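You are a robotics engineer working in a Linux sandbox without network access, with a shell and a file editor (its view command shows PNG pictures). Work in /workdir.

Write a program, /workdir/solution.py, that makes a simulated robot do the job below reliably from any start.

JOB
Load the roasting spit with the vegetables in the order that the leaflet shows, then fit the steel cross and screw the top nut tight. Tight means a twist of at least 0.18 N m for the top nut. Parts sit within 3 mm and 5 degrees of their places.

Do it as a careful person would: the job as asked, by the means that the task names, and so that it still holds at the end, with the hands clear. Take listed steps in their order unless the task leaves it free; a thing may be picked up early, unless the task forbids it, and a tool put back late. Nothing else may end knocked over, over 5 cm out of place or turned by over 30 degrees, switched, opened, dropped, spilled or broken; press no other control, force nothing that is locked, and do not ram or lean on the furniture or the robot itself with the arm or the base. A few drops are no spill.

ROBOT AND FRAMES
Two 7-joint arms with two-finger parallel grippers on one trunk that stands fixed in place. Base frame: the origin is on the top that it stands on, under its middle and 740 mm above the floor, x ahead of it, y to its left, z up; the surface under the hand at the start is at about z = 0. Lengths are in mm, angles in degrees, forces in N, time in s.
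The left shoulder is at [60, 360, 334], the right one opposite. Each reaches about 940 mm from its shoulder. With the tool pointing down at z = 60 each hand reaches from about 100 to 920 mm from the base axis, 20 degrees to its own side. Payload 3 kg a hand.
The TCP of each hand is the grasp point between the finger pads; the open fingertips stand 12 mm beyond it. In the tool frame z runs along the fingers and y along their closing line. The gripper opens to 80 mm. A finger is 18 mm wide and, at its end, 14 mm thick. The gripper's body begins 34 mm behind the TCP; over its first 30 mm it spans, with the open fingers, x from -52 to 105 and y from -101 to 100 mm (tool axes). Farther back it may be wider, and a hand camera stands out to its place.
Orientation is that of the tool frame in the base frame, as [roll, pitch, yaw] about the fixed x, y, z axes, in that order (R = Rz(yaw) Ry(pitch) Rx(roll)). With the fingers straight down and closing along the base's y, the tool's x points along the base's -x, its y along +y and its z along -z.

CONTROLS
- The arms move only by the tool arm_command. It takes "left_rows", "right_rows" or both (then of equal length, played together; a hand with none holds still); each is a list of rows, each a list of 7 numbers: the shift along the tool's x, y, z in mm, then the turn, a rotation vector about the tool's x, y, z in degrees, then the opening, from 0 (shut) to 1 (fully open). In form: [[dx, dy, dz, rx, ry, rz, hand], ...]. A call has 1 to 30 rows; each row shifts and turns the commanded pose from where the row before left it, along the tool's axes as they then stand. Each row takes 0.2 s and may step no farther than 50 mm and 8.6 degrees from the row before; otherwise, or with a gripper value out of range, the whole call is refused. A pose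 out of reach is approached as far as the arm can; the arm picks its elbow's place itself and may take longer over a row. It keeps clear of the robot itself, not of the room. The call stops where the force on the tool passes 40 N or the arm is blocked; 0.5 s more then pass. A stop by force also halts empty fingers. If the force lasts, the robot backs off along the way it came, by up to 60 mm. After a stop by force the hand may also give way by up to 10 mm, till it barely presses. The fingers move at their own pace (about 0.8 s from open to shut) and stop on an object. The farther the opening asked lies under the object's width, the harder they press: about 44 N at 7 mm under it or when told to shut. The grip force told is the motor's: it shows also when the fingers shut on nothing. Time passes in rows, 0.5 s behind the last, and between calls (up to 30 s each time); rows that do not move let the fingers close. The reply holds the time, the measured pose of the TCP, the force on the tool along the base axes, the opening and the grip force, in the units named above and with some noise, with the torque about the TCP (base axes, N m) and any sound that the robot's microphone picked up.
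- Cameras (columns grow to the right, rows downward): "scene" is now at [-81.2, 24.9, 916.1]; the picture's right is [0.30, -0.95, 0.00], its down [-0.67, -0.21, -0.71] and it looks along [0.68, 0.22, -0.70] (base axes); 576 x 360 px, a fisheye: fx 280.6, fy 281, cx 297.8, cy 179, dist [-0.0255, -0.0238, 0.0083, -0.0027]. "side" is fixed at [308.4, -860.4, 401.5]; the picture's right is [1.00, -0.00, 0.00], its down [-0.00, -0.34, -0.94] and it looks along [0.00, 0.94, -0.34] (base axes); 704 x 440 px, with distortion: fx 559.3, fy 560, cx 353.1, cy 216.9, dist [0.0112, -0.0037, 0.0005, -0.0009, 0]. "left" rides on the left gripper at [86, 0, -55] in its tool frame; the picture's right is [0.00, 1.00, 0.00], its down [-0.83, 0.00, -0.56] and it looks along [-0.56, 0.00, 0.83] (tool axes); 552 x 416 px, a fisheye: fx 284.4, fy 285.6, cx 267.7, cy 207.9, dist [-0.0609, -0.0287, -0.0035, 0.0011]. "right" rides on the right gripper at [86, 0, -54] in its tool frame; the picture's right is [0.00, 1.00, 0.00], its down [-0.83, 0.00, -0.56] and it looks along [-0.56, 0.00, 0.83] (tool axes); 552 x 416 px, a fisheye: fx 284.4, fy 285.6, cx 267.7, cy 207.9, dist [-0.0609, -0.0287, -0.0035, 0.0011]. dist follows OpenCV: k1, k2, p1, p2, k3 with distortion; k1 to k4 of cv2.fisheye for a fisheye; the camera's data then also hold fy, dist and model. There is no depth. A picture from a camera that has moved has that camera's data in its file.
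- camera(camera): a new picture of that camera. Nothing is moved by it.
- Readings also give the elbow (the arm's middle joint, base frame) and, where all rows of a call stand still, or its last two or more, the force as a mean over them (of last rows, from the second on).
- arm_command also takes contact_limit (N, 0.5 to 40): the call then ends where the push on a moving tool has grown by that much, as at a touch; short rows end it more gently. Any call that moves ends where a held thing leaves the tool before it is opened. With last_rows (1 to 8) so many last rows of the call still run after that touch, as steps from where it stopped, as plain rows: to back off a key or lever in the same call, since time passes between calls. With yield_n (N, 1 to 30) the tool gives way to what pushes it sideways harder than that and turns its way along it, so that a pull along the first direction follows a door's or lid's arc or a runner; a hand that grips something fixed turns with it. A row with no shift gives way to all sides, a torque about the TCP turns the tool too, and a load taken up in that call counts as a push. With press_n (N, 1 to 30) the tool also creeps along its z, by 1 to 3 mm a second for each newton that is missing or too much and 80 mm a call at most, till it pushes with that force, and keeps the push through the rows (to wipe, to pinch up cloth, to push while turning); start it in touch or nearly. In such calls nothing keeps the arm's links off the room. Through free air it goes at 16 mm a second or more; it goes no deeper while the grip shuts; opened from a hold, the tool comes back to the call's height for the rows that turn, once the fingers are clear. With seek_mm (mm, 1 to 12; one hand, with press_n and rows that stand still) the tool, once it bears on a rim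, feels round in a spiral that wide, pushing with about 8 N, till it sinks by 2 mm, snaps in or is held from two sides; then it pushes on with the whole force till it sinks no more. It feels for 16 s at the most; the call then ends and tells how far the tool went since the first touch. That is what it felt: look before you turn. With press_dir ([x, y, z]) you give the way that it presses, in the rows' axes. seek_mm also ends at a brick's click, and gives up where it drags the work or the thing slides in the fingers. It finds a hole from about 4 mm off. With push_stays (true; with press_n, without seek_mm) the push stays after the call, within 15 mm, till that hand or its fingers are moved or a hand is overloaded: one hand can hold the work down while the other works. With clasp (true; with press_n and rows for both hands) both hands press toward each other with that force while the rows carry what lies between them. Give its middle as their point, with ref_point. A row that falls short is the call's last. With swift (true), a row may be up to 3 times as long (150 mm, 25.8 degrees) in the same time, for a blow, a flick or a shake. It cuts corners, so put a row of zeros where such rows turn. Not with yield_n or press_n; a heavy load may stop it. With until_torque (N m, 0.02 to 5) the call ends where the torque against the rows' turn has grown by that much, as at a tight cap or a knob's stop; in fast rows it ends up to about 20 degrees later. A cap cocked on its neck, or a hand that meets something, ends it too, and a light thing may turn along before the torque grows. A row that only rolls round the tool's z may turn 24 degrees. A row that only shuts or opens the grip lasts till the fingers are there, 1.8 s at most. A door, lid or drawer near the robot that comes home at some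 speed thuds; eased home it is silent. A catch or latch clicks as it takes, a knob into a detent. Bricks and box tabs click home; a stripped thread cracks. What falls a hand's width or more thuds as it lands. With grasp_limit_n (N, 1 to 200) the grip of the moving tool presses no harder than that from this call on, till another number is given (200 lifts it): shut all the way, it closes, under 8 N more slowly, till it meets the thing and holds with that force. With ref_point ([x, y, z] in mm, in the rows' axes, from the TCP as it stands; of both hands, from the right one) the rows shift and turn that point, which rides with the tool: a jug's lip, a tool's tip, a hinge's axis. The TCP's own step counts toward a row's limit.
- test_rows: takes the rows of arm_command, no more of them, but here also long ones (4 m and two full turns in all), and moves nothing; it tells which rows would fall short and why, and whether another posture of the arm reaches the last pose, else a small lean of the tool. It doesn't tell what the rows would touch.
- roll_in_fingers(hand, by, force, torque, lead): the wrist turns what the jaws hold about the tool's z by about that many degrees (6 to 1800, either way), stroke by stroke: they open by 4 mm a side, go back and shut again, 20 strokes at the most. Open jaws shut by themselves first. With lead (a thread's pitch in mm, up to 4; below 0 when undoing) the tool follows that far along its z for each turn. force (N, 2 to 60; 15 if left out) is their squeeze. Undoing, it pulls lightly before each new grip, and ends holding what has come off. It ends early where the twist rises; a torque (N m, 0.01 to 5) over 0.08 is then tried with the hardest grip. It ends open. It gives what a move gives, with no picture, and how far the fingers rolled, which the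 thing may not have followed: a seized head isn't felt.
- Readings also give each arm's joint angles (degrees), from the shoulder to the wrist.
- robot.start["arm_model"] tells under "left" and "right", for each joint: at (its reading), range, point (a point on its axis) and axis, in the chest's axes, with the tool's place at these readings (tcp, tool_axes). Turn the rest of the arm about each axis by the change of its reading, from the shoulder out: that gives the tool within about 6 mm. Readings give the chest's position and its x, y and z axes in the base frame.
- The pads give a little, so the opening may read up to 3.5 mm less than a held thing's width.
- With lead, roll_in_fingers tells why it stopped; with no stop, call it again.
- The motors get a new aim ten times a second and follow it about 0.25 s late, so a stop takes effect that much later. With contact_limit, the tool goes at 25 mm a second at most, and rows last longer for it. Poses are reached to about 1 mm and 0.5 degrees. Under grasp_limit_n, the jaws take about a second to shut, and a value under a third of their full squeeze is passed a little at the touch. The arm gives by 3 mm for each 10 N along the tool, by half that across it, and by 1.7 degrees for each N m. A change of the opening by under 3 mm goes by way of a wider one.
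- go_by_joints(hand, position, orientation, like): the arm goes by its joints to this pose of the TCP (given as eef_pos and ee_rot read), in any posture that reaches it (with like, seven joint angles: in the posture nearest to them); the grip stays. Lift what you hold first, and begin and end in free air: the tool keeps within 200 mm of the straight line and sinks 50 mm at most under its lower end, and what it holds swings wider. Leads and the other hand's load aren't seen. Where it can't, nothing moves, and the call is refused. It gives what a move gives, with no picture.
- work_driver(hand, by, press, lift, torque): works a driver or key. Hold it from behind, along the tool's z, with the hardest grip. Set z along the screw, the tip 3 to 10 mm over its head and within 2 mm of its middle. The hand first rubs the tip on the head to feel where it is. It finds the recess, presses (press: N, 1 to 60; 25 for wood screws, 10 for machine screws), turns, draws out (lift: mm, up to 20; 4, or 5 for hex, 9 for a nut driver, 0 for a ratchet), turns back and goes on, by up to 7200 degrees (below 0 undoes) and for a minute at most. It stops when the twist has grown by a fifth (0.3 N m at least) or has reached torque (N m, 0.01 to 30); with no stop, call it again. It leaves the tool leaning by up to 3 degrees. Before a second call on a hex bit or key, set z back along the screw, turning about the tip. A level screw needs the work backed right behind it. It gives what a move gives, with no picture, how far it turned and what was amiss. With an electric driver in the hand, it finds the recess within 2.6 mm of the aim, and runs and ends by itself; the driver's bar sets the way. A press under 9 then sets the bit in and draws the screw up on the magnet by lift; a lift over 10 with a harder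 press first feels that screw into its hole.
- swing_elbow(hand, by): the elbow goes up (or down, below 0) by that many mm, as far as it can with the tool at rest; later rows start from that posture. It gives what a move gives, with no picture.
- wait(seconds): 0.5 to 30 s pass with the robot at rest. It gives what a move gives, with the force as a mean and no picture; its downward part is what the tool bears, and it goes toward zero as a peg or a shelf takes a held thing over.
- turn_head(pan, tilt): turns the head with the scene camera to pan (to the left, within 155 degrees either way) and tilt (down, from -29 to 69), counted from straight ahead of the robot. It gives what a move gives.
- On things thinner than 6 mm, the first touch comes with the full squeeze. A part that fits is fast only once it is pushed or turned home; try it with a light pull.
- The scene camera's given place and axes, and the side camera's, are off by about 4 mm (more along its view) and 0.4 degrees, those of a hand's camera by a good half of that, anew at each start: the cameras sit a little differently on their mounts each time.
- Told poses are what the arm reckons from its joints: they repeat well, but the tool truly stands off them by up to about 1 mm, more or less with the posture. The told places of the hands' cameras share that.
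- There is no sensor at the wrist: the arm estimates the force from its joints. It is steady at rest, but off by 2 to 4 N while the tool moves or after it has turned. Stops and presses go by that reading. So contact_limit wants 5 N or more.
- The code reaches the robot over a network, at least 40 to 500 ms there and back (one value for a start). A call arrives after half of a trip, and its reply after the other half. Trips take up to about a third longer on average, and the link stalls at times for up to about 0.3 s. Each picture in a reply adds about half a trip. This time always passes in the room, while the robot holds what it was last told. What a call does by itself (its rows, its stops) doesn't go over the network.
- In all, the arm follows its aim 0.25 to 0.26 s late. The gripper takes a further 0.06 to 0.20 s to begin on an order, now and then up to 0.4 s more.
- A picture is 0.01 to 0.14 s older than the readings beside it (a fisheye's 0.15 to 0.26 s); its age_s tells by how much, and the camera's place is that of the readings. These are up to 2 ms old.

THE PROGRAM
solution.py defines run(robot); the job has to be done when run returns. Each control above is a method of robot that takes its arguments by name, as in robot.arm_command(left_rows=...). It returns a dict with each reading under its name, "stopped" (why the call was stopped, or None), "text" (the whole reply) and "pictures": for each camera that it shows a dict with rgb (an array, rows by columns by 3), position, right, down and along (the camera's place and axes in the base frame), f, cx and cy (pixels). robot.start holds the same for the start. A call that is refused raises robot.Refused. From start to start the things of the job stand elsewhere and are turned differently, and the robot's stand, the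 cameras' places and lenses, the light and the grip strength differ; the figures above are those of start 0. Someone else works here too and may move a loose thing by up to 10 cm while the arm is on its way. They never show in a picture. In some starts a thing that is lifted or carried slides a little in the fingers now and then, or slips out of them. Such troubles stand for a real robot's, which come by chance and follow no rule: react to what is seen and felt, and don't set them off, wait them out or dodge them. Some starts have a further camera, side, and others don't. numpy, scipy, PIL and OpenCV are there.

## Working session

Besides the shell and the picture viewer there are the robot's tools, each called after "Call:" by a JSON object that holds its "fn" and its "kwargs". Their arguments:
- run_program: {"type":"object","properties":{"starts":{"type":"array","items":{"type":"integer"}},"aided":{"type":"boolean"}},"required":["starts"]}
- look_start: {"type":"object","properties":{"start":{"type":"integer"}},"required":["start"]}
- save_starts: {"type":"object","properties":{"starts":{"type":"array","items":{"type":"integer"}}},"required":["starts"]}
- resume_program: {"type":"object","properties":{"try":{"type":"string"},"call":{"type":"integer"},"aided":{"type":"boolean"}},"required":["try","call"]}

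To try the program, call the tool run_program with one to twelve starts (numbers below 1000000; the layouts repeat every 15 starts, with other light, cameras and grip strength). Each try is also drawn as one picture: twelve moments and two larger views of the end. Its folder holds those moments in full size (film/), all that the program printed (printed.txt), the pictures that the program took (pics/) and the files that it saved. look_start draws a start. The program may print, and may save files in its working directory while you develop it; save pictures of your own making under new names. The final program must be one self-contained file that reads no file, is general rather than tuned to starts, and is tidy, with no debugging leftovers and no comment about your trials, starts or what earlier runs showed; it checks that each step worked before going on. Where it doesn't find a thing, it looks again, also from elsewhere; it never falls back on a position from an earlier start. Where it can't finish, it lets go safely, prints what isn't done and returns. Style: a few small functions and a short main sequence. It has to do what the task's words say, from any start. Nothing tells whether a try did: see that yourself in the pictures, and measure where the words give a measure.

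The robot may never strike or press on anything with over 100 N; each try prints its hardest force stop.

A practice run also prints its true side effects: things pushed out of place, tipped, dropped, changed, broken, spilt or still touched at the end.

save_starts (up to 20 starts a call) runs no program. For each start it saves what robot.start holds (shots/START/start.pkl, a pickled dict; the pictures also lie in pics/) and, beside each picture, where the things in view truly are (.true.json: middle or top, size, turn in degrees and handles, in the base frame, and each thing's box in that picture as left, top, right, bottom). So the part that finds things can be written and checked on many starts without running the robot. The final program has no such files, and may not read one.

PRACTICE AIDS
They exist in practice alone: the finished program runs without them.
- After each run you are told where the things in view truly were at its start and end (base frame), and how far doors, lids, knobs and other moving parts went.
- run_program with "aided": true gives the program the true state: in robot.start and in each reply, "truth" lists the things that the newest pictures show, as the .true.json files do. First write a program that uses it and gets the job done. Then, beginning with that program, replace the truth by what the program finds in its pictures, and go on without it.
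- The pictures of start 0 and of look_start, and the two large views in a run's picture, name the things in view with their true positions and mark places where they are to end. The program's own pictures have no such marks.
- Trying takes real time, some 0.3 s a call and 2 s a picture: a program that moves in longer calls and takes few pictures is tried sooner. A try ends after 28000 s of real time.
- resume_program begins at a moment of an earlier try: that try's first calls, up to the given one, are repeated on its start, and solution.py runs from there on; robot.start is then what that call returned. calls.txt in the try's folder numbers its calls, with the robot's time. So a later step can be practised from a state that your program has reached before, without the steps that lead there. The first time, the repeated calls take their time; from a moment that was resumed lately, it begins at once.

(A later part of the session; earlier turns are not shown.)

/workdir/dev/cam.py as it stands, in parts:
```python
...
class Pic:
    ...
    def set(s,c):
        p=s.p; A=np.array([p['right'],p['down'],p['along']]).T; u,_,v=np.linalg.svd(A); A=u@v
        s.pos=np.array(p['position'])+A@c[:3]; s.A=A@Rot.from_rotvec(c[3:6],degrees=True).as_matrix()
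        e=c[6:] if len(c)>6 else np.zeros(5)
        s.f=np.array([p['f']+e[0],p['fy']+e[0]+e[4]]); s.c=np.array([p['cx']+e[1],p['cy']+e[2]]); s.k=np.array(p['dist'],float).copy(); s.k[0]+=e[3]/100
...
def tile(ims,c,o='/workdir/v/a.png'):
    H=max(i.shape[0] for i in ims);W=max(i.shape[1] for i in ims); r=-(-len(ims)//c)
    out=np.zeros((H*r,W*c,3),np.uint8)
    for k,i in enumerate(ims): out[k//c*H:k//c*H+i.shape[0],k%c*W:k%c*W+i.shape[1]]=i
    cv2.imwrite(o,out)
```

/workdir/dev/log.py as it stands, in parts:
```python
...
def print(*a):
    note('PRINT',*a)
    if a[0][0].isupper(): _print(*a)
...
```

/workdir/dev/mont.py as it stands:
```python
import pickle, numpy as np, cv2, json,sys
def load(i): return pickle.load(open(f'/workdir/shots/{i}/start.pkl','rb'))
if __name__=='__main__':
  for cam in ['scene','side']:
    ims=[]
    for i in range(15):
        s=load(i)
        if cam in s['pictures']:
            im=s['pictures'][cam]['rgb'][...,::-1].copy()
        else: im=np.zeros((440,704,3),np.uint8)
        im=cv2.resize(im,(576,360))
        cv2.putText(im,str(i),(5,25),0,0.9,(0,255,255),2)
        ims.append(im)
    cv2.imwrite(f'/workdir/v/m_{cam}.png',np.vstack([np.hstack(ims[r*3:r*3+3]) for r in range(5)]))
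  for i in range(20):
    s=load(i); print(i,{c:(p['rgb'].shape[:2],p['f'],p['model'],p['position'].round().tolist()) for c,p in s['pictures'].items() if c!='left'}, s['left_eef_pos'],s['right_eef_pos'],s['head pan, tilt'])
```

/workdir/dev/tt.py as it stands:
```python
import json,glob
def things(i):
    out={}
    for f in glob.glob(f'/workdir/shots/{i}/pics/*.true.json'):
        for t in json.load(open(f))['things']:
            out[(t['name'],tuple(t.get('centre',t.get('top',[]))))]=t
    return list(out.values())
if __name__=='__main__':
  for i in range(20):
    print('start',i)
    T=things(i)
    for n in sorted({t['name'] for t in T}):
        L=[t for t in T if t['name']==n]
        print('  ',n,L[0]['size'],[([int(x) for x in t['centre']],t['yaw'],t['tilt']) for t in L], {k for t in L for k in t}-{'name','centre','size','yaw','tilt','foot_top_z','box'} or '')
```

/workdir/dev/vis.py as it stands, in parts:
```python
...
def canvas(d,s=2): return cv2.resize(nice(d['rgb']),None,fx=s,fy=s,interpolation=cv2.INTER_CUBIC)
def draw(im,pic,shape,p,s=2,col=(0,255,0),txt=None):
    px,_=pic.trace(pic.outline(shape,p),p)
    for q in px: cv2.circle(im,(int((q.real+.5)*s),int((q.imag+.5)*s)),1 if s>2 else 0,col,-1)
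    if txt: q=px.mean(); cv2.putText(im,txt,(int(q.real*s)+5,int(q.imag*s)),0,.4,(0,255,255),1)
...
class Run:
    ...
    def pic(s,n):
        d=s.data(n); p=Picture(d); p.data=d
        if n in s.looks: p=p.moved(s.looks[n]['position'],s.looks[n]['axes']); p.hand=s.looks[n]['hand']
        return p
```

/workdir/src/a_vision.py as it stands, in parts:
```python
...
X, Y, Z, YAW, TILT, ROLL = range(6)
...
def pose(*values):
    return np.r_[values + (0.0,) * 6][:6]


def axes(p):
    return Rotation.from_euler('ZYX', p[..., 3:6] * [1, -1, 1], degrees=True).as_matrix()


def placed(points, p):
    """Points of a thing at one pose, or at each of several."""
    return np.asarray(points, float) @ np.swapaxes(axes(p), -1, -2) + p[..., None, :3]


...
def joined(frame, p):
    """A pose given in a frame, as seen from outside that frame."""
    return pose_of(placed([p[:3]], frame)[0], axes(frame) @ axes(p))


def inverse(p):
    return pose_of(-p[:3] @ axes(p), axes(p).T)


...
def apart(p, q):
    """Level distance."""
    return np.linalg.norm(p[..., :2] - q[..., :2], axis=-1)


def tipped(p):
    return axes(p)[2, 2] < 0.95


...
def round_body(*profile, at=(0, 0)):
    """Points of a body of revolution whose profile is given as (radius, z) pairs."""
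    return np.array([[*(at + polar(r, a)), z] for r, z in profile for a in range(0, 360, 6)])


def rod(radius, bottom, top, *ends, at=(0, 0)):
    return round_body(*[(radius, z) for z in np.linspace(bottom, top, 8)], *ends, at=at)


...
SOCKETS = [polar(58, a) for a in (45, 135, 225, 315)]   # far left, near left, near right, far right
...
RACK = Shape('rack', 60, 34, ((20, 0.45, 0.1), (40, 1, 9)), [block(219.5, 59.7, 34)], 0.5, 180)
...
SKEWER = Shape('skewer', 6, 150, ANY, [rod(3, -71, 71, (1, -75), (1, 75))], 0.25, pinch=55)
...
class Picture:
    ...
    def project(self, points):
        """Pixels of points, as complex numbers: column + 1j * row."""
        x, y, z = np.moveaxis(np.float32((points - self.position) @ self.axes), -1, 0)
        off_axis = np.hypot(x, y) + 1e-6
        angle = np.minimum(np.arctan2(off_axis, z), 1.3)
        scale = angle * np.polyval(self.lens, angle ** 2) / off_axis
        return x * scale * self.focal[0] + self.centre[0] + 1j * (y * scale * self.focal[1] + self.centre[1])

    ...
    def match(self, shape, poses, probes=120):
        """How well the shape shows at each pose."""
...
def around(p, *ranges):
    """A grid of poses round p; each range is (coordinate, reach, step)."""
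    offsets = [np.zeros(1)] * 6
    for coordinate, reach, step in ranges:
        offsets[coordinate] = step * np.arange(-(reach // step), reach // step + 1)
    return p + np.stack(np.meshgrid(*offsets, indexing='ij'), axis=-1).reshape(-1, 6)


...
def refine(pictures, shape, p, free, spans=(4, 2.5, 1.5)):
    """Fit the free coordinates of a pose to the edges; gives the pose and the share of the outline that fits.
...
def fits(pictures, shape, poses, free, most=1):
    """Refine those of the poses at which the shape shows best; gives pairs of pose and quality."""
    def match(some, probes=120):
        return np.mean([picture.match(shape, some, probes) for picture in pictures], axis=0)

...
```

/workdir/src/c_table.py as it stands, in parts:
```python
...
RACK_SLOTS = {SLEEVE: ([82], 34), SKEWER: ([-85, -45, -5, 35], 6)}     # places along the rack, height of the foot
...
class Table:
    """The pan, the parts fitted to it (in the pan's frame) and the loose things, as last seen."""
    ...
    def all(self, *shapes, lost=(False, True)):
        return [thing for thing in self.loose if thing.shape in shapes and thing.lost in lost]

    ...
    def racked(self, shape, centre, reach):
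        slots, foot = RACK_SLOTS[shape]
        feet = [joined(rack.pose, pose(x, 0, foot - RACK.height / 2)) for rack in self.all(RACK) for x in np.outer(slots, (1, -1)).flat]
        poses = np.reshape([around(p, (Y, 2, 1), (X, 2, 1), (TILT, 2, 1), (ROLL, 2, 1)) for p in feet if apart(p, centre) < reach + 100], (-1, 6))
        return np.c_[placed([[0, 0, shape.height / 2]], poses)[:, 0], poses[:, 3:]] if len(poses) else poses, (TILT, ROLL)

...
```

```bash
cd /workdir; grep -n 'PICK\|seated' runs/017_start33/log.txt | head -12 | cut -c1-100; awk '/PICK skewer/{n++} n==4' runs/017_start33/log.txt | grep -v 'fit \|^R ' | head -45 | cut -c1-260; echo ...; awk '/PICK nut/{n++} n>=1' runs/017_start33/log.txt | grep -v 'fit \|^R ' | cut -c1-420
```

```text
103:PICK sleeve right [ 415.3 -355.4  101.5  -80.9    0.4    0. ] [ 415.2 -355.   162.    69.1   -0.
137:seated sleeve [0.8 1.4 0.  0.6 0.  0. ] 0.7431255251181191 True
139:PICK skewer right [ 391.  -189.9   81.   -80.9   -2.     0.9] [ 390.4 -192.2  140.9   69.1    2.
171:seated skewer [-0.1 -0.5  0.   0.   0.   0. ] 0.6483511704702758 True
173:PICK skewer right [ 400.1 -230.3   80.9  -80.9   -1.5   -0.3] [ 400.7 -231.8  140.9   84.1    1.
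210:seated skewer [-2.2  1.9  0.  -0.   0.   0. ] 0.6371674251640387 True
212:PICK skewer right [ 399.6 -269.9   81.   -80.9   -1.1    0.2] [ 399.6 -271.1  141.    69.1    1.
251:seated skewer [0.2 0.4 0.  0.1 0.  0. ] 0.5415439906672302 True
253:PICK skewer right [ 403.2 -308.8   80.9  -81.2   -1.6    1.7] [ 401.7 -310.7  140.9   38.8    2.
288:seated skewer [-1.2 -0.7  0.   0.   0.   0. ] 0.4050024519451601 True
293:PICK onion left [426.1 411.2  25.   -0.2   0.    0. ] [426.1 411.2  30.  -60.2   0.    0. ] [ 0.
333:seated onion [ 0.1 -0.7  0.  -0.9  0.   0. ] 0.532392894050283 True
PICK skewer right [ 403.2 -308.8   80.9  -81.2   -1.6    1.7] [ 401.7 -310.7  140.9   38.8    2.3    0.5] [  0.   0. -60.   0.   0.   0.]
   #157 test_rows right every row is in reach
   #158 265s/387 arm_ r  [384.5, -194.3, 224.3] [180.0, 1.1, -116.2] F [0.3, 0.3, -0.4] Mz -0.04 w 23.1 0.1 q [38, -23, -12, 160, -6, 42, -33]
   #159 267s/389 arm_ r  [455.1, -376.9, 224.3] [-180.0, 2.3, -121.4] F [-0.2, 0.7, -0.6] Mz -0.04 w 23.1 0.2 q [26, -20, -31, 155, -12, 42, -53]
   #160 268s/390 go_b r {'hand': 'right', 'position': [455.1, -376.9, 224.3], 'orientation': [-180.0, 2.3, -121.4], 'like': [-4.5, np.float64(-16.870543729277298), 0, 155.0, -11.9, 41.6, -52.9]} [455.3, -376.9, 224.0] [-180.0, 2.3, -121.4] F [0.9, 0.1, 0.0] Mz
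   #161 camera {'camera': 'right'}
   #162 271s/394 arm_ r  [402.2, -320.4, 224.3] [175.9, 3.7, -141.5] F [-0.5, -0.2, 1.0] Mz -0.14 w 23.1 0.1 q [8, -27, -3, 164, 6, 43, -38]
   #163 272s/395 arm_ r  [401.9, -320.6, 200.2] [176.0, 3.7, -141.5] F [-0.1, -0.8, 0.2] Mz -0.01 w 23.1 0.1 q [8, -23, -4, 165, 6, 37, -39]
   #164 camera {'camera': 'right'}
pinpoint [ 411.1 -304.1   81.   -81.2   -4.4    5.5] False
   #165 275s/402 arm_ r  [402.7, -313.1, 180.2] [178.9, 7.1, -141.5] F [-0.3, -1.2, 1.2] Mz -0.11 w 23.1 0.0 q [10, -21, -3, 169, 8, 27, -38]
   #166 278s/404 arm_ r {'contact_limit': 9} [406.3, -309.7, 140.7] [178.9, 7.1, -141.6] F [0.8, 1.1, -0.2] Mz -0.07 w 23.1 0.1 q [13, -12, -4, 168, 12, 18, -41]
   #167 279s/406 arm_ r  [406.3, -309.7, 140.7] [178.9, 7.1, -141.5] F [0.9, 1.0, -0.6] Mz -0.06 w 5.2 44.3 q [13, -12, -4, 168, 12, 18, -41]
load [ -0.2   0.  -60.2   0.   -0.1   0. ]
   #168 281s/408 arm_ r  [416.8, -297.4, 141.4] [-179.9, 0.1, -141.0] F [-0.9, 0.4, -2.2] Mz -0.01 w 5.2 44.0 q [8, -9, 2, 163, 0, 26, -29]
   #169 283s/411 arm_ r  [417.1, -296.7, 329.9] [-180.0, 0.2, -141.0] F [-0.6, 2.2, -1.4] Mz -0.03 w 5.2 43.5 q [9, -33, 1, 151, 1, 62, -30]
   #170 test_rows right every row is in reach
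INSERT skewer right [335.1 -46.1 147.7 129.3   0.1   0. ] [ -0.2   0.  -60.2   0.   -0.1   0. ]
   #171 287s/417 arm_ r  [335.6, -46.0, 330.8] [-179.8, 0.2, -50.8] F [1.5, 1.8, -4.4] Mz 0.02 w 5.2 44.0 q [40, -23, 8, 142, 4, 60, -84]
   #172 289s/421 arm_ r  [335.3, -46.3, 195.7] [180.0, 0.2, -50.5] F [0.7, 1.4, -4.1] Mz 0.11 w 5.2 43.9 q [39, -9, 10, 152, 3, 37, -83]
   #173 camera {'camera': 'right'}
pan check [-0.  -0.2  0.   0.   0.   0. ] 0.8127705460560283
   #174 293s/428 arm_ r {'contact_limit': 9} [335.5, -46.2, 148.0] [180.0, 0.2, -50.5] F [0.5, 0.4, 0.0] Mz 0.01 w 5.2 44.3 q [39, -2, 10, 153, 1, 29, -82]
   #175 294s/430 arm_ r  [335.5, -46.2, 148.0] [180.0, 0.2, -50.5] F [0.1, 0.5, 0.0] Mz -0.01 w 23.1 0.0 q [39, -2, 10, 153, 1, 29, -82]
   #176 296s/432 arm_ r  [335.2, -46.0, 208.6] [180.0, 0.2, -50.5] F [-0.3, 0.2, -0.9] Mz -0.05 w 23.1 0.0 q [39, -11, 10, 151, 3, 39, -83]
   #177 297s/433 arm_ r  [335.2, -46.6, 225.6] [180.0, 0.2, -50.5] F [0.2, 1.1, -0.2] Mz 0.08 w 23.1 0.0 q [39, -13, 10, 151, 4, 42, -83]
   #178 test_rows right every row is in reach
   #179 298s/434 arm_ r  [349.5, -63.0, 225.2] [180.0, 0.2, -50.5] F [0.0, 1.5, 0.8] Mz -0.02 w 23.1 0.1 q [38, -14, 8, 151, 3, 42, -86]
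   #180 camera {'camera': 'right'}
seated skewer [-1.2 -0.7  0.   0.   0.   0. ] 0.4050024519451601 True
   #181 302s/440 arm_ r  [426.6, -143.6, 394.0] [179.9, 6.8, -93.7] F [-0.6, -0.4, -0.4] Mz -0.08 w 23.1 0.1 q [26, -26, 2, 137, 7, 66, -61]
   #182 305s/443 arm_ r  [482.8, -244.9, 561.6] [-179.8, 13.4, -136.8] F [-0.2, -0.7, 2.3] Mz -0.18 w 23.1 0.1 q [14, -27, -1, 116, 6, 80, -31]
   #183 307s/445 arm_ r  [510.1, -359.4, 730.2] [-179.8, 20.0, -180.0] F [0.8, -3.3, 3.7] Mz -0.19 w 23.1 0.1 q [2, -18, -1, 83, -1, 94, 1]
   #184 test_rows left every row is in reach
PICK onion left [426.1 411.2  25.   -0.2   0.    0. ] [426.1 411.2  30.  -60.2   0.    0. ] [ 0.  0. -5.  0.  0.  0.]
   #185 test_rows left every row is in reach
   #186 310s/448 arm_ l  [472.3, 398.4, 477.9] [179.9, 9.9, 124.7] F [1.2, -3.2, 3.2] Mz -0.12 w 58.0 0.0 q [17, -32, -21, 128, -3, 77, -56]
   #187 312s/449 go_b l {'hand': 'left', 'position': [472.3, 398.4, 477.9], 'orientation': [179.9, 9.9, 124.7], 'like': [-3.3000000000000114, np.float64(-29.67308728292545), 0, 127.7, -2.6, 76.7, -55.8]} [472.5, 398.4, 477.7] [180.0, 9.9, 124.8] F [1.8, -2.6, 
   #188 314s/451 arm_ l  [434.3, 432.0, 225.1] [179.8, 0.1, 69.8] F [0.5, -3.2, 2.9] Mz -0.07 w 58.0 0.1 q [7, -20, -20, 157, -10, 43, -114]
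   #189 316s/452 go_b l {'hand': 'left', 'position': [434.3, 432.0, 225.1], 'orientation': [179.8, 0.1, 69.8], 'like': [-12.099999999999994, np.float64(-19.32415056738966), 0, 156.8, -9.6, 42.9, -114.0]} [434.2, 432.1, 225.0] [179.9, 0.1, 69.9] F [1.7, -1.0, 3
   #190 camera {'camera': 'left'}
   #191 319s/456 arm_ l  [425.6, 410.9, 224.7] [179.7, 0.0, 119.5] F [3.4, -0.9, 2.7] Mz -0.12 w 58.0 0.0 q [-13, -22, 5, 159, 3, 42, -70]
   #192 321s/459 arm_ l  [426.1, 411.1, 89.6] [179.8, 0.0, 119.4] F [0.2, -2.9, 2.6] Mz 0.09 w 58.0 0.0 q [-13, 3, 5, 162, -1, 15, -68]
   #193 camera {'camera': 'left'}
pinpoint [425.7 412.6  28.2  -0.6   0.    0. ] False
...
PICK nut left [ 220.3 -337.9   11.     0.4    0.     0. ] [ 221.1 -338.6   19.9  -44.6  -12.     0. ] [ 0.8  0.  -8.9  0.  12.   0. ]
   #582 test_rows left every row is in reach
   #583 958s/1426 arm_ l  [301.4, -135.1, 224.5] [179.8, -6.1, 107.4] F [2.9, 1.5, -2.4] Mz -0.12 w 50.6 0.0 q [65, 11, -1, 120, -1, 55, -8]
   #584 960s/1428 arm_ l  [303.0, -326.0, 223.8] [179.7, -12.1, 115.3] F [2.8, 3.1, -1.6] Mz -0.03 w 50.6 0.0 q [70, 49, 0, 58, 1, 85, 5]
   #585 camera {'camera': 'left'}
   #586 962s/1431 arm_ l  [230.2, -347.6, 225.3] [179.8, -12.1, 135.7] F [1.1, 0.8, -2.6] Mz -0.06 w 50.6 0.1 q [75, 47, 0, 61, 6, 82, 29]
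   #587 965s/1434 arm_ l  [230.1, -347.3, 78.3] [-179.9, -11.9, 135.5] F [2.4, 2.2, -1.9] Mz 0.11 w 50.6 0.0 q [55, 63, 33, 65, -25, 70, 41]
   #588 camera {'camera': 'left'}
pinpoint [ 220.7 -337.4   12.3    0.5    0.     0. ] False
   #589 968s/1438 arm_ l  [227.0, -344.0, 59.5] [-179.9, -12.0, 135.5] F [2.5, 0.5, -2.8] Mz -0.04 w 50.6 0.0 q [55, 64, 33, 66, -25, 68, 41]
   #590 970s/1441 arm_ l {'contact_limit': 9} [221.8, -338.6, 20.4] [-179.9, -12.0, 135.5] F [0.4, 0.1, 0.9] Mz 0.09 w 50.6 0.1 q [55, 66, 32, 67, -26, 64, 42]
   #591 972s/1443 arm_ l  [221.9, -338.7, 20.5] [-179.9, -11.9, 135.5] F [0.4, 0.5, 0.8] Mz 0.09 w 32.8 44.2 q [55, 66, 32, 67, -26, 64, 42]
load [-0.   0.  -8.4  0.  11.9  0. ]
   #592 974s/1445 arm_ l  [221.6, -337.8, 93.3] [-179.9, -11.9, 135.5] F [-2.7, 0.4, 0.9] Mz 0.1 w 32.8 44.0 q [52, 60, 36, 70, -26, 69, 43] left hand out of reach, approached as far as the arm can: row 2 (row 2: the arm would meet the other arm; short by 9.0 mm and 0.0 degrees)
PRINT nut: the left arm stopped short
   #593 975s/1447 arm_ l  [221.8, -337.9, 93.2] [-179.9, -11.9, 135.5] F [-3.1, 0.5, 0.6] Mz 0.05 w 32.8 43.9 q [52, 60, 36, 70, -26, 70, 43] left hand out of reach, approached as far as the arm can: row 1 (row 1: the arm would meet the other arm; short by 44.0 mm and 0.0 degrees)
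PRINT nut: the left arm stopped short
   #594 976s/1449 arm_ l  [221.8, -337.9, 93.2] [-179.9, -11.9, 135.5] F [-3.0, 0.5, 0.7] Mz 0.05 w 32.8 43.8 q [52, 60, 36, 70, -26, 70, 43] left hand out of reach, approached as far as the arm can: row 1 (row 1: the arm would meet the other arm; short by 44.0 mm and 0.0 degrees)
PRINT nut: the left arm stopped short
   #595 977s/1450 arm_ l  [221.8, -337.9, 93.2] [-179.9, -11.9, 135.5] F [-2.8, 0.4, 0.7] Mz 0.05 w 32.8 44.2 q [52, 60, 36, 70, -26, 70, 43] left hand out of reach, approached as far as the arm can: row 1 (row 1: the arm would meet the other arm; short by 44.0 mm and 0.0 degrees)
PRINT nut: the left arm stopped short
   #596 978s/1452 arm_ l  [221.8, -337.9, 93.2] [-179.9, -11.9, 135.5] F [-2.7, 0.3, 0.7] Mz 0.05 w 32.8 43.6 q [52, 60, 36, 70, -26, 70, 43] left hand out of reach, approached as far as the arm can: row 1 (row 1: the arm would meet the other arm; short by 44.0 mm and 0.0 degrees)
PRINT nut: the left arm stopped short
   #597 979s/1454 arm_ l  [221.8, -337.9, 93.2] [-179.9, -11.9, 135.5] F [-2.7, 0.3, 0.8] Mz 0.06 w 32.8 44.0 q [52, 60, 36, 70, -26, 70, 43] left hand out of reach, approached as far as the arm can: row 1 (row 1: the arm would meet the other arm; short by 44.0 mm and 0.0 degrees)
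PRINT Stopped: the left arm stopped short. Not fitted: nut
   #598 980s/1456 arm_ l  [221.8, -337.9, 93.2] [-179.9, -11.9, 135.5] F [-2.7, 0.3, 0.4] Mz 0.07 w 32.8 43.8 q [52, 60, 36, 70, -26, 70, 43] left hand out of reach, approached as far as the arm can: row 1 (row 1: the arm would meet the other arm; short by 44.0 mm and 0.0 degrees)
```

View /workdir/runs/017_start33/film.png

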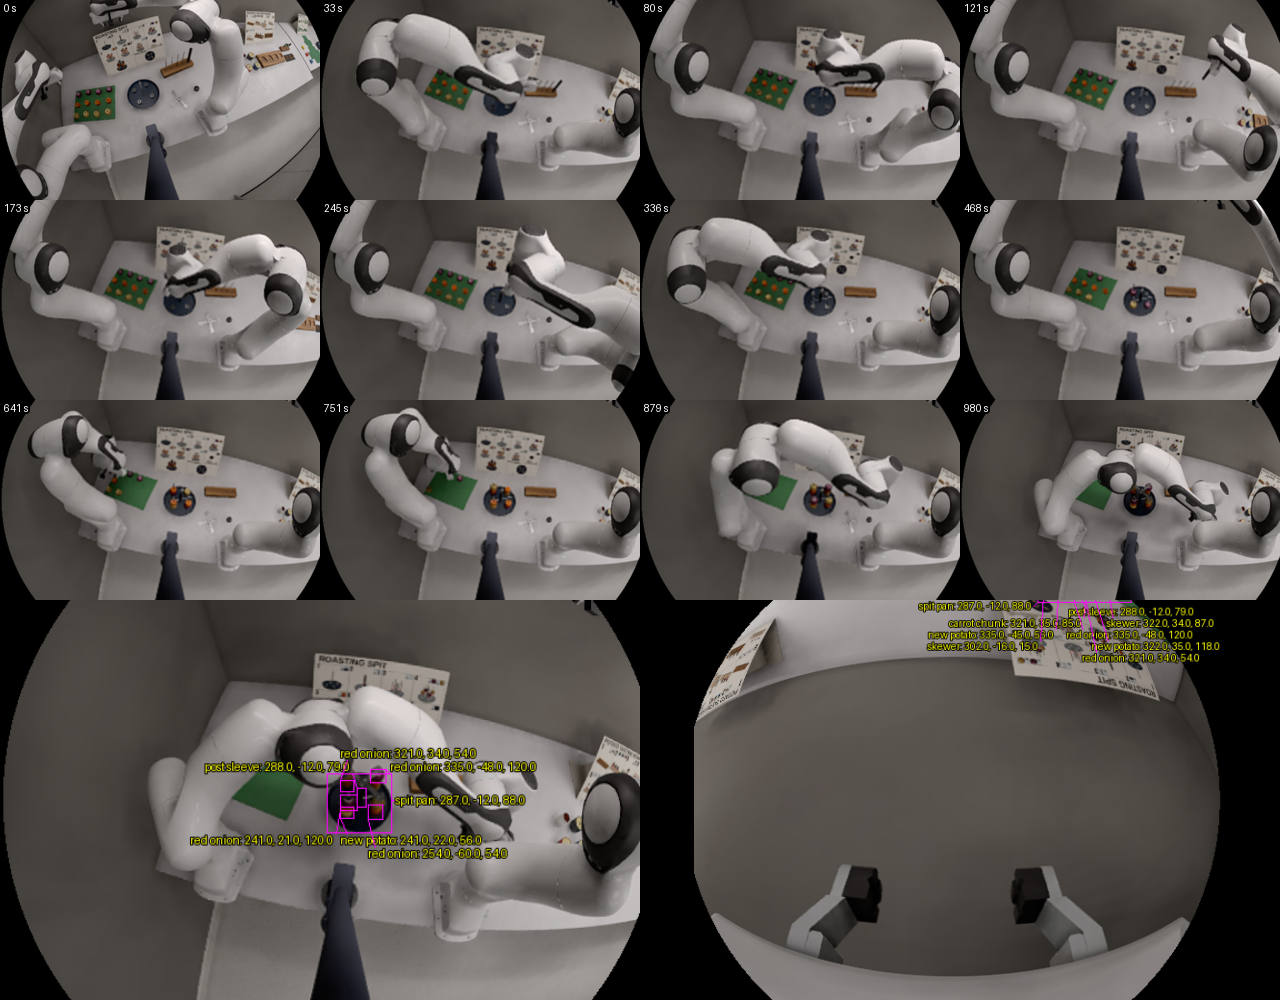

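```bash
cd /workdir/dev; cat pics2.py; cat vis.py; awk '/PICK skewer/{n++} n==4' ../runs/017_start33/log.txt | head -36 | grep 'fit \|^R \|camera'; python pics2.py 017_start33 161 164 173 180
```

```text
from vis import *
ims=[]
for a in sys.argv[1:]:
    if '_' in a: r=Run(a); continue
    n=min(k for k in r.ns if k>=int(a)); im=cv2.resize(nice(r.data(n)['rgb']),(552,416)); cv2.putText(im,str(n),(5,20),0,.7,(0,255,0),2); ims.append(im)
tile(ims,min(3,len(ims)))
import sys,pickle,glob,time; sys.path.insert(0,'/workdir/dev')
for _f in ('a_vision','b_hand','c_table'): exec(compile(open(f'/workdir/src/{_f}.py').read(),f'/workdir/src/{_f}.py','exec'))
from cam import nice,tile
def note(*a): pass
from mont import load
from tt import things
np.set_printoptions(precision=2, suppress=True, linewidth=170)
def canvas(d,s=2): return cv2.resize(nice(d['rgb']),None,fx=s,fy=s,interpolation=cv2.INTER_CUBIC)
def draw(im,pic,shape,p,s=2,col=(0,255,0),txt=None):
    px,_=pic.trace(pic.outline(shape,p),p)
    for q in px: cv2.circle(im,(int((q.real+.5)*s),int((q.imag+.5)*s)),1 if s>2 else 0,col,-1)
    if txt: q=px.mean(); cv2.putText(im,txt,(int(q.real*s)+5,int(q.imag*s)),0,.4,(0,255,255),1)
import json,os
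class Run:
    def __init__(s,d):
        s.d=d if d.startswith('/') else '/workdir/runs/'+d; s.log=pickle.load(open(s.d+'/log.pkl','rb'))
        fs=sorted([f for f in glob.glob(s.d+'/pics/*.png') if not os.path.basename(f).startswith('000_')],key=lambda f:int(os.path.basename(f).split('_')[0]))
        cams=[l for l in s.log if l[1]=='camera']; assert len(fs)==len(cams),(len(fs),len(cams))
        s.files={l[0]:f for l,f in zip(cams,fs)}; s.truth={l[0]:l[3].get('truth',[]) for l in cams}; s.looks={l[0]:l[3] for l in s.log if l[1]=='look'}; s.ns=list(s.files)
    def data(s,n):
        d=json.load(open(s.files[n][:-4]+'.json')); d['rgb']=cv2.imread(s.files[n])[...,::-1].copy(); return d
    def pic(s,n):
        d=s.data(n); p=Picture(d); p.data=d
        if n in s.looks: p=p.moved(s.looks[n]['position'],s.looks[n]['axes']); p.hand=s.looks[n]['hand']
        return p
   #161 camera {'camera': 'right'}
      fit skewer 1 [ 403.5 -308.6   81.   -81.2   -5.5    1.4] 0.82 True
      fit skewer 1 [ 405.  -322.    80.9  -81.2   -1.5    1.6] 0.76 True
      fit skewer 1 [ 402.1 -283.3   80.9  -81.2    1.9    1.6] 0.66 True
      fit skewer 1 [ 401.3 -266.3   81.   -81.2    1.4    2.2] 0.42 True
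   #164 camera {'camera': 'right'}
      fit skewer 2 [ 411.1 -304.1   81.   -81.2   -4.4    5.5] 0.65 True
      fit skewer 2 [ 400.7 -313.4   81.   -81.2    1.1   -3.1] 0.51 True
   #173 camera {'camera': 'right'}
   #180 camera {'camera': 'right'}
```

View /workdir/v/a.png

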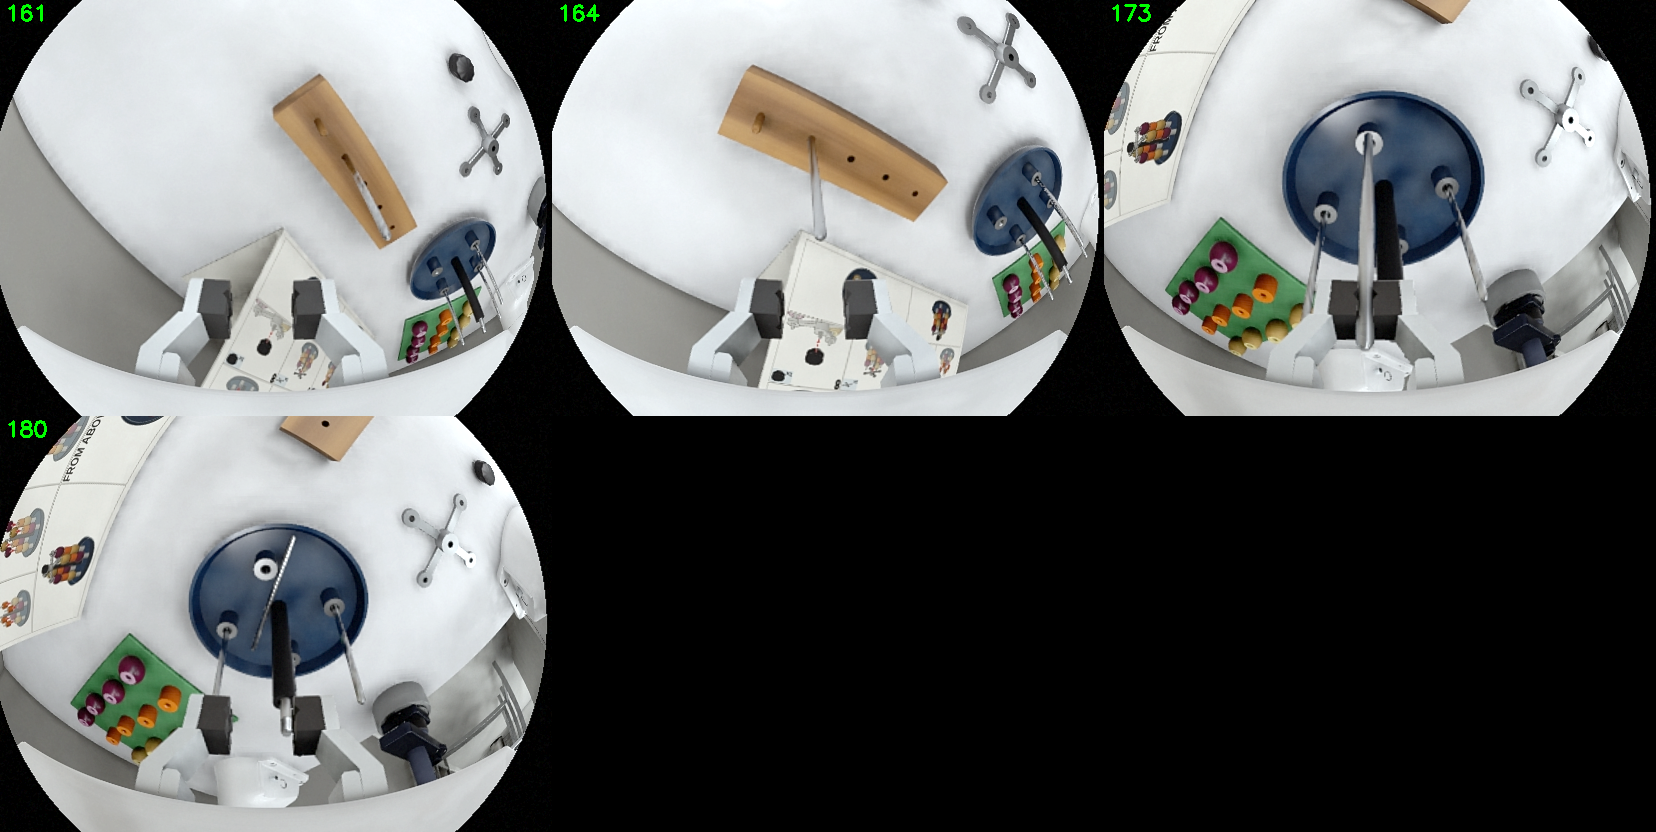

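```bash
cd /workdir/dev; cat > t30.py <<'E'
from vis import *
r=Run('017_start33'); P=[r.pic(164),r.pic(161)]; ims=[]
bad=pose(411.1,-304.1,81,-81.2,-4.4,5.5)
g=around(pose(405,-309,81,-81.2),(X,12,1),(Y,12,1),(TILT,3.6,.9),(ROLL,3.6,.9))
S=[p.match(SKEWER,g) for p in P]; s=np.mean(S,0)
for i in np.argsort(-s)[:12]: print(g[i],S[0][i].round(2),S[1][i].round(2),joined(g[i],pose(0,0,-47))[:2])
best=g[s.argmax()]; q,ql=refine(P,SKEWER,best,(X,Y,TILT,ROLL)); print(q,ql); q2,ql=refine(P,SKEWER,best,(X,Y,TILT,ROLL),(1.5,1.5)); print(q2,ql)
for p in P:
    im=canvas(p.data,5); draw(im,p,SKEWER,bad,5,(0,0,255)); draw(im,p,SKEWER,best,5); c=p.project(best[:3]); ims.append(im[int(c.imag*5)-350:int(c.imag*5)+450,int(c.real*5)-300:int(c.real*5)+300])
tile(ims,2)
E
python t30.py
```

```text
[ 410.  -305.    81.   -81.2   -3.6    3.6] 0.78 0.67 [ 412.47 -301.64]
[ 410.  -305.    81.   -81.2   -2.7    2.7] 0.76 0.68 [ 411.85 -302.48]
[ 410.  -306.    81.   -81.2   -2.7    3.6] 0.76 0.67 [ 412.58 -303.36]
[ 405.  -309.    81.   -81.2   -2.7    1.8] 0.69 0.73 [ 406.12 -306.59]
[ 405.  -310.    81.   -81.2   -1.8    1.8] 0.71 0.71 [ 406.23 -308.32]
[ 405.  -310.    81.   -81.2   -2.7    2.7] 0.71 0.7 [ 406.85 -307.48]
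[ 409.  -306.    81.   -81.2   -2.7    3.6] 0.8 0.61 [ 411.58 -303.36]
[ 410.  -306.    81.   -81.2   -1.8    2.7] 0.73 0.68 [ 411.96 -304.2 ]
[ 409.  -306.    81.   -81.2   -2.7    2.7] 0.78 0.62 [ 410.85 -303.48]
[ 404.  -310.    81.   -81.2   -2.7    1.8] 0.66 0.74 [ 405.12 -307.59]
[ 404.  -311.    81.   -81.2   -1.8    1.8] 0.69 0.72 [ 405.23 -309.32]
[ 405.  -310.    81.   -81.2   -0.9    1.8] 0.68 0.73 [ 406.35 -309.04]
[ 410.01 -304.88   81.    -81.2    -2.2     2.03] 0.6424390442933235
[ 409.94 -305.02   81.    -81.2    -2.54    2.6 ] 0.5895225348629901
```

View /workdir/v/a.png

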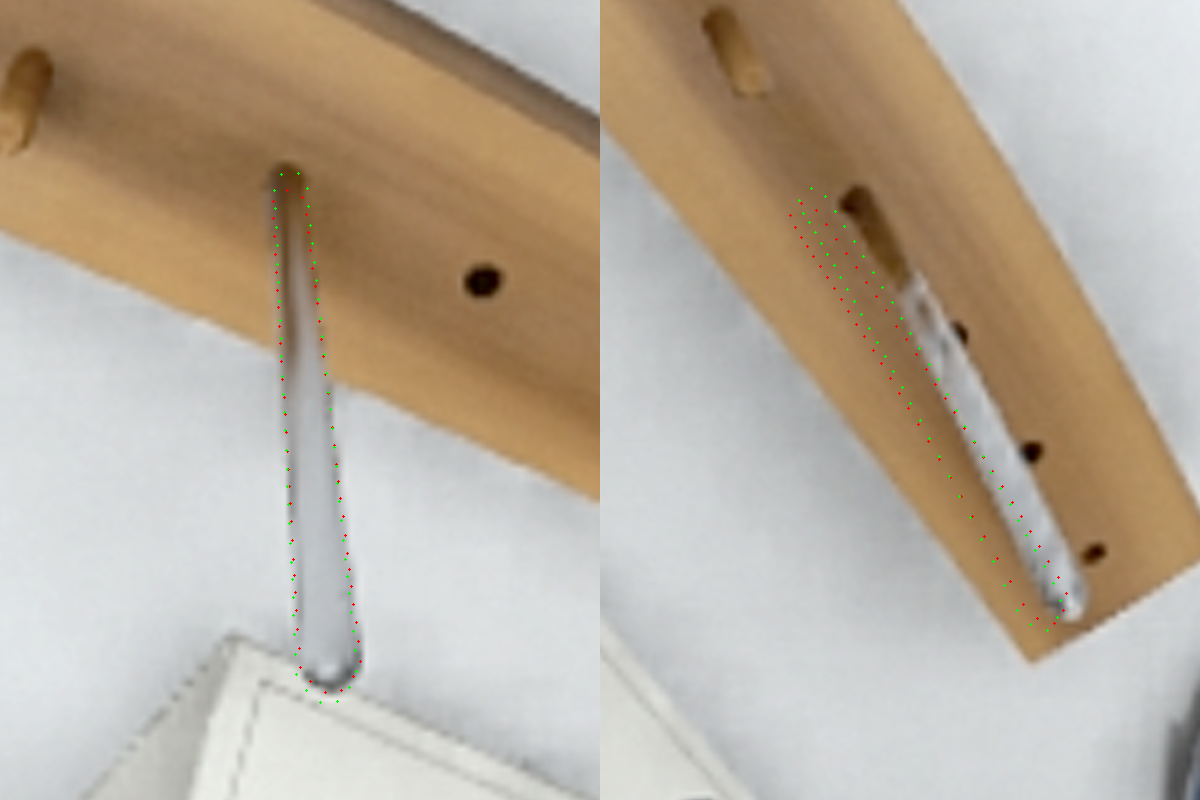

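```bash
cd /workdir/dev; cat > skset.py <<'E'
from vis import *
import re
def vec(l,k=0): return np.array(re.findall(r'\[([^\]]*)\]',l)[k].split(),float)
def events(d):
    """yield (kind, line, camera numbers so far, state)"""
    cams=[]; st={}
    for l in open(d+'/log.txt'):
        m=re.match(r'\s+#(\d+) camera',l)
        if m: cams.append(int(m[1])); st['new']=set()
        if 'fit rack' in l and 'rack' not in st['new'] and float(l.split()[-2])>.5: st['rack']=vec(l); st['new'].add('rack')
        if l.startswith('pan ['): st['pan']=vec(l)[:6]
        if l.startswith('PICK'): st['what']=l.split()[1]; st['pick']=vec(l); st['side']=l.split()[2]
        if l.startswith('INSERT'): st['goal']=vec(l); st['held']=vec(l,1)
        k=l.split()[0] if l.strip() else ''
        if k in('pinpoint','seated'): yield k,l,cams,st
E
cat > t31.py <<'E'
from skset import *
out=[]
for d in sorted(glob.glob('/workdir/runs/01[47]_*')):
    r=Run(d)
    for k,l,cams,st in events(d):
        if k=='pinpoint' and st['what']=='skewer' and not tipped(st['pick']) and 'False' in l:
            P=[r.pic(n) for n in cams[:-3:-1]]; p=vec(l)
            f=fits(P,RACK,around(st['rack'],(X,6,1.5),(Y,6,1.5),(YAW,2,1)),(X,Y,YAW)); rack,q=max(f,key=lambda f:f[1])
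            foot=joined(inverse(rack),joined(p,pose(0,0,-61)))
            slots=np.outer(RACK_SLOTS[SKEWER][0],(1,-1)).ravel(); dx=foot[X]-slots[abs(slots-foot[X]).argmin()]
            out.append((d[-11:],cams[-1],dx,foot[Y],np.degrees(np.arccos(axes(p)[2,2])),q,apart(rack,st['rack'])))
            if np.hypot(dx,foot[Y])>1.8 or out[-1][4]>3: print(*out[-1][:2],np.array(out[-1][2:]))
a=np.array([o[2:] for o in out]); print(len(a)); print(np.percentile(a,[2,10,50,90,98],axis=0))
E
python t31.py
```

```text
014_start16 167 [-4.5  -6.58  1.7   0.93  0.78]
014_start17 159 [-3.63 -6.21  1.62  0.96  0.65]
014_start18 84 [1.53 1.4  1.36 0.65 1.07]
014_start26 85 [ 0.41 -1.9   2.5   0.81  0.58]
014_start26 161 [ 4.71 -1.04  1.3   0.95  0.53]
017_start33 164 [-8.52 11.9   7.04  0.98  0.27]
017_start34 167 [-0.3  -2.44  3.5   0.88  0.21]
017_start36 90 [ 0.51 -2.07  1.84  0.68  1.1 ]
017_start36 161 [0.09 2.4  3.27 0.94 0.98]
93
[[-3.77 -3.05  1.35  0.64  0.08]
 [-0.62 -0.9   1.52  0.73  0.2 ]
 [-0.12  0.2   1.98  0.87  0.55]
 [ 0.5   0.87  2.47  0.96  1.22]
 [ 0.9   1.58  3.31  0.97  1.66]]
```

```bash
cd /workdir/dev; cat > t32.py <<'E'
from skset import *
out=[]
for d in sorted(glob.glob('/workdir/runs/01[47]_*')):
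    r=Run(d)
    for k,l,cams,st in events(d):
        if k=='pinpoint' and st['what']=='skewer' and not tipped(st['pick']) and 'False' in l:
            P=[r.pic(n) for n in cams[:-3:-1]]; p=vec(l); T=Table(); rack=T.all(RACK)[0].pose=st['rack']
            g=T.racked(SKEWER,st['pick'],-80)[0]; res=[]
            s=np.mean([pic.match(SKEWER,g) for pic in P],0); best=g[s.argmax()]
            for q in (p,best,refine(P,SKEWER,best,(X,Y,TILT,ROLL))[0],refine(P,SKEWER,best,(TILT,ROLL))[0]):
                foot=joined(inverse(rack),joined(q,pose(0,0,-61)))
                slots=np.outer(RACK_SLOTS[SKEWER][0],(1,-1)).ravel(); dx=foot[X]-slots[abs(slots-foot[X]).argmin()]
                res+=[np.hypot(dx,foot[Y]),np.degrees(np.arccos(axes(q)[2,2]))]
            out.append(res)
            if max(res[::2])>2.5 or max(res[1::2])>3: print(d[-11:],cams[-1],np.array(res))
a=np.array(out); print(len(a)); print(np.percentile(a,[0,10,50,90,100],axis=0))
E
cat > t33.py <<'E'
from skset import *
pos=[];neg=[]
TOP=replace(SKEWER,pieces=[rod(3,-48,71)])
for d in sorted(glob.glob('/workdir/runs/01[47]_*')):
    r=Run(d); i=0
    for k,l,cams,st in events(d):
        if k=='seated' and st['what']=='skewer':
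            pic=r.pic(cams[-1]); seats=[joined(st['pan'],pose(*s,87)) for s in SOCKETS]; at=joined(st['goal'],st['held']); i=np.argmin([apart(s,at) for s in seats])
            for j in range(i,4):
                feet=around(pose(*seats[j][:2],25),(X,1,1),(Y,1,1),(TILT,3,.5),(ROLL,3,.5)); g=np.c_[placed([[0,0,62]],feet)[:,0],feet[:,3:]]
                v=(refine([pic],SKEWER,seats[j],(X,Y,YAW),(6,4,2.5,1.5))[1],pic.match(SKEWER,g).max(),pic.match(TOP,g).max(),pic.match(replace(SKEWER,pieces=[round_body((3.7,0))]),around(pose(*seats[j][:2],38.2),(X,2,.5),(Y,2,.5))).max())
                (pos if j==i else neg).append(v)
                if j==i and (v[2]<.5 or v[3]>.6) or j>i and v[2]>.35: print(d[-11:],cams[-1],i,j,np.array(v))
for a in pos,neg: print(len(a)); print(np.percentile(a,[0,2,10,50,90,98,100],axis=0))
E
export OMP_NUM_THREADS=1; python t32.py > /tmp/f1 & python t33.py; wait; cat /tmp/f1
```

```text
014_start13 104 0 0 [0.54 0.46 0.51 0.7 ]
014_start13 159 2 2 [0.53 0.69 0.78 0.69]
014_start13 184 3 3 [0.6  0.73 0.81 0.66]
014_start16 104 0 0 [0.61 0.62 0.7  0.7 ]
014_start16 131 1 1 [0.65 0.57 0.63 0.62]
014_start16 159 2 2 [0.58 0.7  0.77 0.75]
014_start16 187 3 3 [0.29 0.17 0.23 0.98]
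014_start16 191 3 3 [0.13 0.06 0.11 0.87]
014_start16 194 3 3 [0.3  0.18 0.24 0.98]
014_start17 126 1 1 [0.54 0.58 0.67 0.71]
014_start17 152 2 2 [0.62 0.75 0.81 0.74]
014_start17 194 3 3 [ 0.11 -0.11 -0.06  0.95]
014_start17 197 3 3 [ 0.1  -0.05 -0.01  0.87]
014_start17 200 3 3 [ 0.08 -0.1  -0.06  0.95]
014_start18 101 0 0 [0.47 0.47 0.57 0.79]
014_start18 129 1 1 [0.6  0.58 0.69 0.73]
014_start18 156 2 2 [0.56 0.65 0.75 0.85]
014_start18 181 3 3 [0.58 0.61 0.72 0.75]
/014_start2 102 0 0 [0.67 0.64 0.71 0.79]
/014_start2 127 1 1 [0.53 0.49 0.57 0.79]
/014_start2 152 2 2 [0.52 0.69 0.77 0.78]
/014_start2 175 3 3 [0.53 0.64 0.74 0.81]
014_start21 103 0 0 [0.49 0.62 0.7  0.73]
014_start21 126 1 1 [0.65 0.61 0.68 0.73]
014_start21 152 2 2 [0.58 0.69 0.79 0.74]
014_start21 175 3 3 [0.55 0.68 0.78 0.72]
014_start23 117 0 0 [0.63 0.52 0.63 0.75]
014_start23 143 1 1 [0.5  0.4  0.48 0.32]
014_start23 143 1 3 [0.7  0.65 0.64 0.93]
014_start23 167 2 2 [0.61 0.73 0.81 0.72]
014_start24 106 0 0 [0.51 0.57 0.61 0.72]
014_start24 132 1 1 [0.49 0.52 0.6  0.65]
014_start24 159 2 2 [0.54 0.75 0.81 0.74]
014_start24 182 3 3 [0.59 0.68 0.76 0.81]
014_start26 101 0 0 [0.58 0.5  0.6  0.72]
014_start26 127 1 1 [0.7  0.57 0.7  0.74]
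014_start26 127 1 3 [0.22 0.38 0.38 0.97]
014_start26 153 2 2 [0.59 0.7  0.77 0.84]
014_start26 177 3 3 [0.61 0.75 0.82 0.71]
014_start27 104 0 0 [0.54 0.56 0.65 0.74]
014_start27 131 1 1 [0.45 0.45 0.51 0.61]
014_start27 156 2 2 [0.55 0.67 0.76 0.67]
014_start27 180 3 3 [0.56 0.69 0.79 0.71]
014_start28 104 0 0 [0.53 0.42 0.49 0.7 ]
014_start28 158 2 2 [0.62 0.69 0.75 0.7 ]
014_start28 183 3 3 [0.57 0.63 0.7  0.69]
017_start30 102 0 0 [0.54 0.62 0.67 0.75]
017_start30 130 1 1 [0.62 0.59 0.67 0.61]
017_start30 159 2 2 [0.55 0.68 0.75 0.68]
017_start30 184 3 3 [0.77 0.73 0.83 0.7 ]
017_start31 125 1 1 [0.67 0.56 0.65 0.79]
017_start31 154 2 2 [0.47 0.72 0.78 0.86]
017_start31 179 3 3 [0.53 0.68 0.79 0.85]
017_start32 99 0 0 [0.65 0.55 0.64 0.77]
017_start32 124 1 1 [0.58 0.51 0.59 0.8 ]
017_start32 149 2 2 [0.54 0.69 0.83 0.68]
017_start32 172 3 3 [0.57 0.69 0.77 0.73]
017_start33 100 0 0 [0.64 0.58 0.65 0.68]
017_start33 128 1 1 [0.64 0.64 0.71 0.61]
017_start33 155 2 2 [0.56 0.71 0.84 0.73]
017_start33 180 3 3 [0.41 0.32 0.4  0.95]
017_start34 113 0 0 [0.4  0.41 0.5  0.85]
017_start34 136 1 1 [0.49 0.51 0.57 0.73]
017_start34 160 2 2 [0.54 0.62 0.7  0.77]
017_start34 183 3 3 [0.67 0.6  0.69 0.77]
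017_start35 151 2 2 [0.48 0.66 0.72 0.71]
017_start35 175 3 3 [0.56 0.65 0.74 0.79]
017_start36 106 0 0 [0.59 0.55 0.62 0.62]
017_start36 154 2 2 [0.58 0.61 0.66 0.75]
017_start36 177 3 3 [0.65 0.63 0.7  0.72]
017_start37 112 0 0 [0.53 0.58 0.61 0.68]
017_start37 154 1 1 [0.58 0.51 0.59 0.68]
017_start37 177 2 2 [0.61 0.72 0.76 0.72]
017_start37 227 3 3 [0.93 0.56 0.57 0.65]
017_start38 106 0 0 [0.65 0.53 0.62 0.75]
017_start38 133 1 3 [0.5  0.77 0.77 0.97]
017_start38 157 2 2 [0.66 0.8  0.84 0.71]
017_start39 107 0 0 [0.5  0.46 0.54 0.71]
017_start39 160 2 2 [0.63 0.71 0.79 0.76]
017_start39 184 3 3 [0.63 0.68 0.73 0.69]
017_start40 100 0 0 [0.66 0.58 0.68 0.62]
017_start40 126 1 1 [0.49 0.53 0.61 0.65]
017_start40 153 2 2 [0.54 0.61 0.7  0.83]
017_start40 178 3 3 [0.6  0.67 0.78 0.84]
017_start41 124 1 1 [0.59 0.59 0.66 0.69]
017_start41 150 2 2 [0.56 0.71 0.77 0.75]
017_start41 173 3 3 [0.65 0.68 0.77 0.85]
96
[[ 0.08 -0.11 -0.06  0.23]
 [ 0.11 -0.06 -0.02  0.5 ]
 [ 0.47  0.44  0.5   0.59]
 [ 0.58  0.6   0.68  0.72]
 [ 0.65  0.72  0.79  0.85]
 [ 0.7   0.75  0.84  0.96]
 [ 0.93  0.8   0.84  0.98]]
138
[[ 0.07 -0.17 -0.14  0.62]
 [ 0.08 -0.13 -0.12  0.75]
 [ 0.09 -0.1  -0.07  0.82]
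 [ 0.19  0.04  0.07  0.93]
 [ 0.27  0.11  0.13  0.97]
 [ 0.31  0.26  0.25  0.97]
 [ 0.7   0.77  0.77  0.98]]
014_start13 167 [0.36 1.98 2.2  1.41 0.33 1.97 3.01 1.59]
014_start16 167 [8.78 1.7  1.38 2.24 0.42 2.48 1.81 1.83]
014_start17 159 [7.92 1.62 0.59 2.83 0.41 2.53 0.99 1.93]
014_start18 84 [2.13 1.36 2.55 1.41 2.25 1.32 2.86 1.05]
014_start24 88 [1.08 2.22 1.93 2.24 1.04 2.21 3.73 2.94]
014_start24 113 [0.81 2.55 1.93 2.24 0.82 2.52 2.89 3.13]
014_start26 85 [2.75 2.5  1.52 2.24 2.77 2.52 1.15 2.33]
014_start26 109 [2.5  1.51 1.32 2.24 2.48 1.56 1.54 1.78]
014_start26 161 [4.6  1.3  1.25 1.41 0.29 2.01 0.93 1.61]
017_start33 164 [14.99  7.04  1.56  2.83  1.    2.35  1.5   2.71]
017_start34 143 [0.47 2.3  1.96 2.24 0.42 2.25 2.9  2.89]
017_start34 167 [2.63 3.5  0.57 2.24 2.62 3.49 0.91 2.79]
017_start36 161 [3.28 3.27 1.55 2.83 3.22 3.24 1.08 2.41]
93
[[ 0.11  0.42  0.24  1.    0.09  0.45  0.08  0.84]
 [ 0.36  1.52  0.47  1.41  0.31  1.57  0.37  1.56]
 [ 0.84  1.98  1.24  2.24  0.82  2.03  1.12  2.14]
 [ 2.05  2.47  1.89  2.83  1.56  2.46  2.34  2.71]
 [14.99  7.04  2.55  2.83  3.22  3.49  3.73  3.13]]
```

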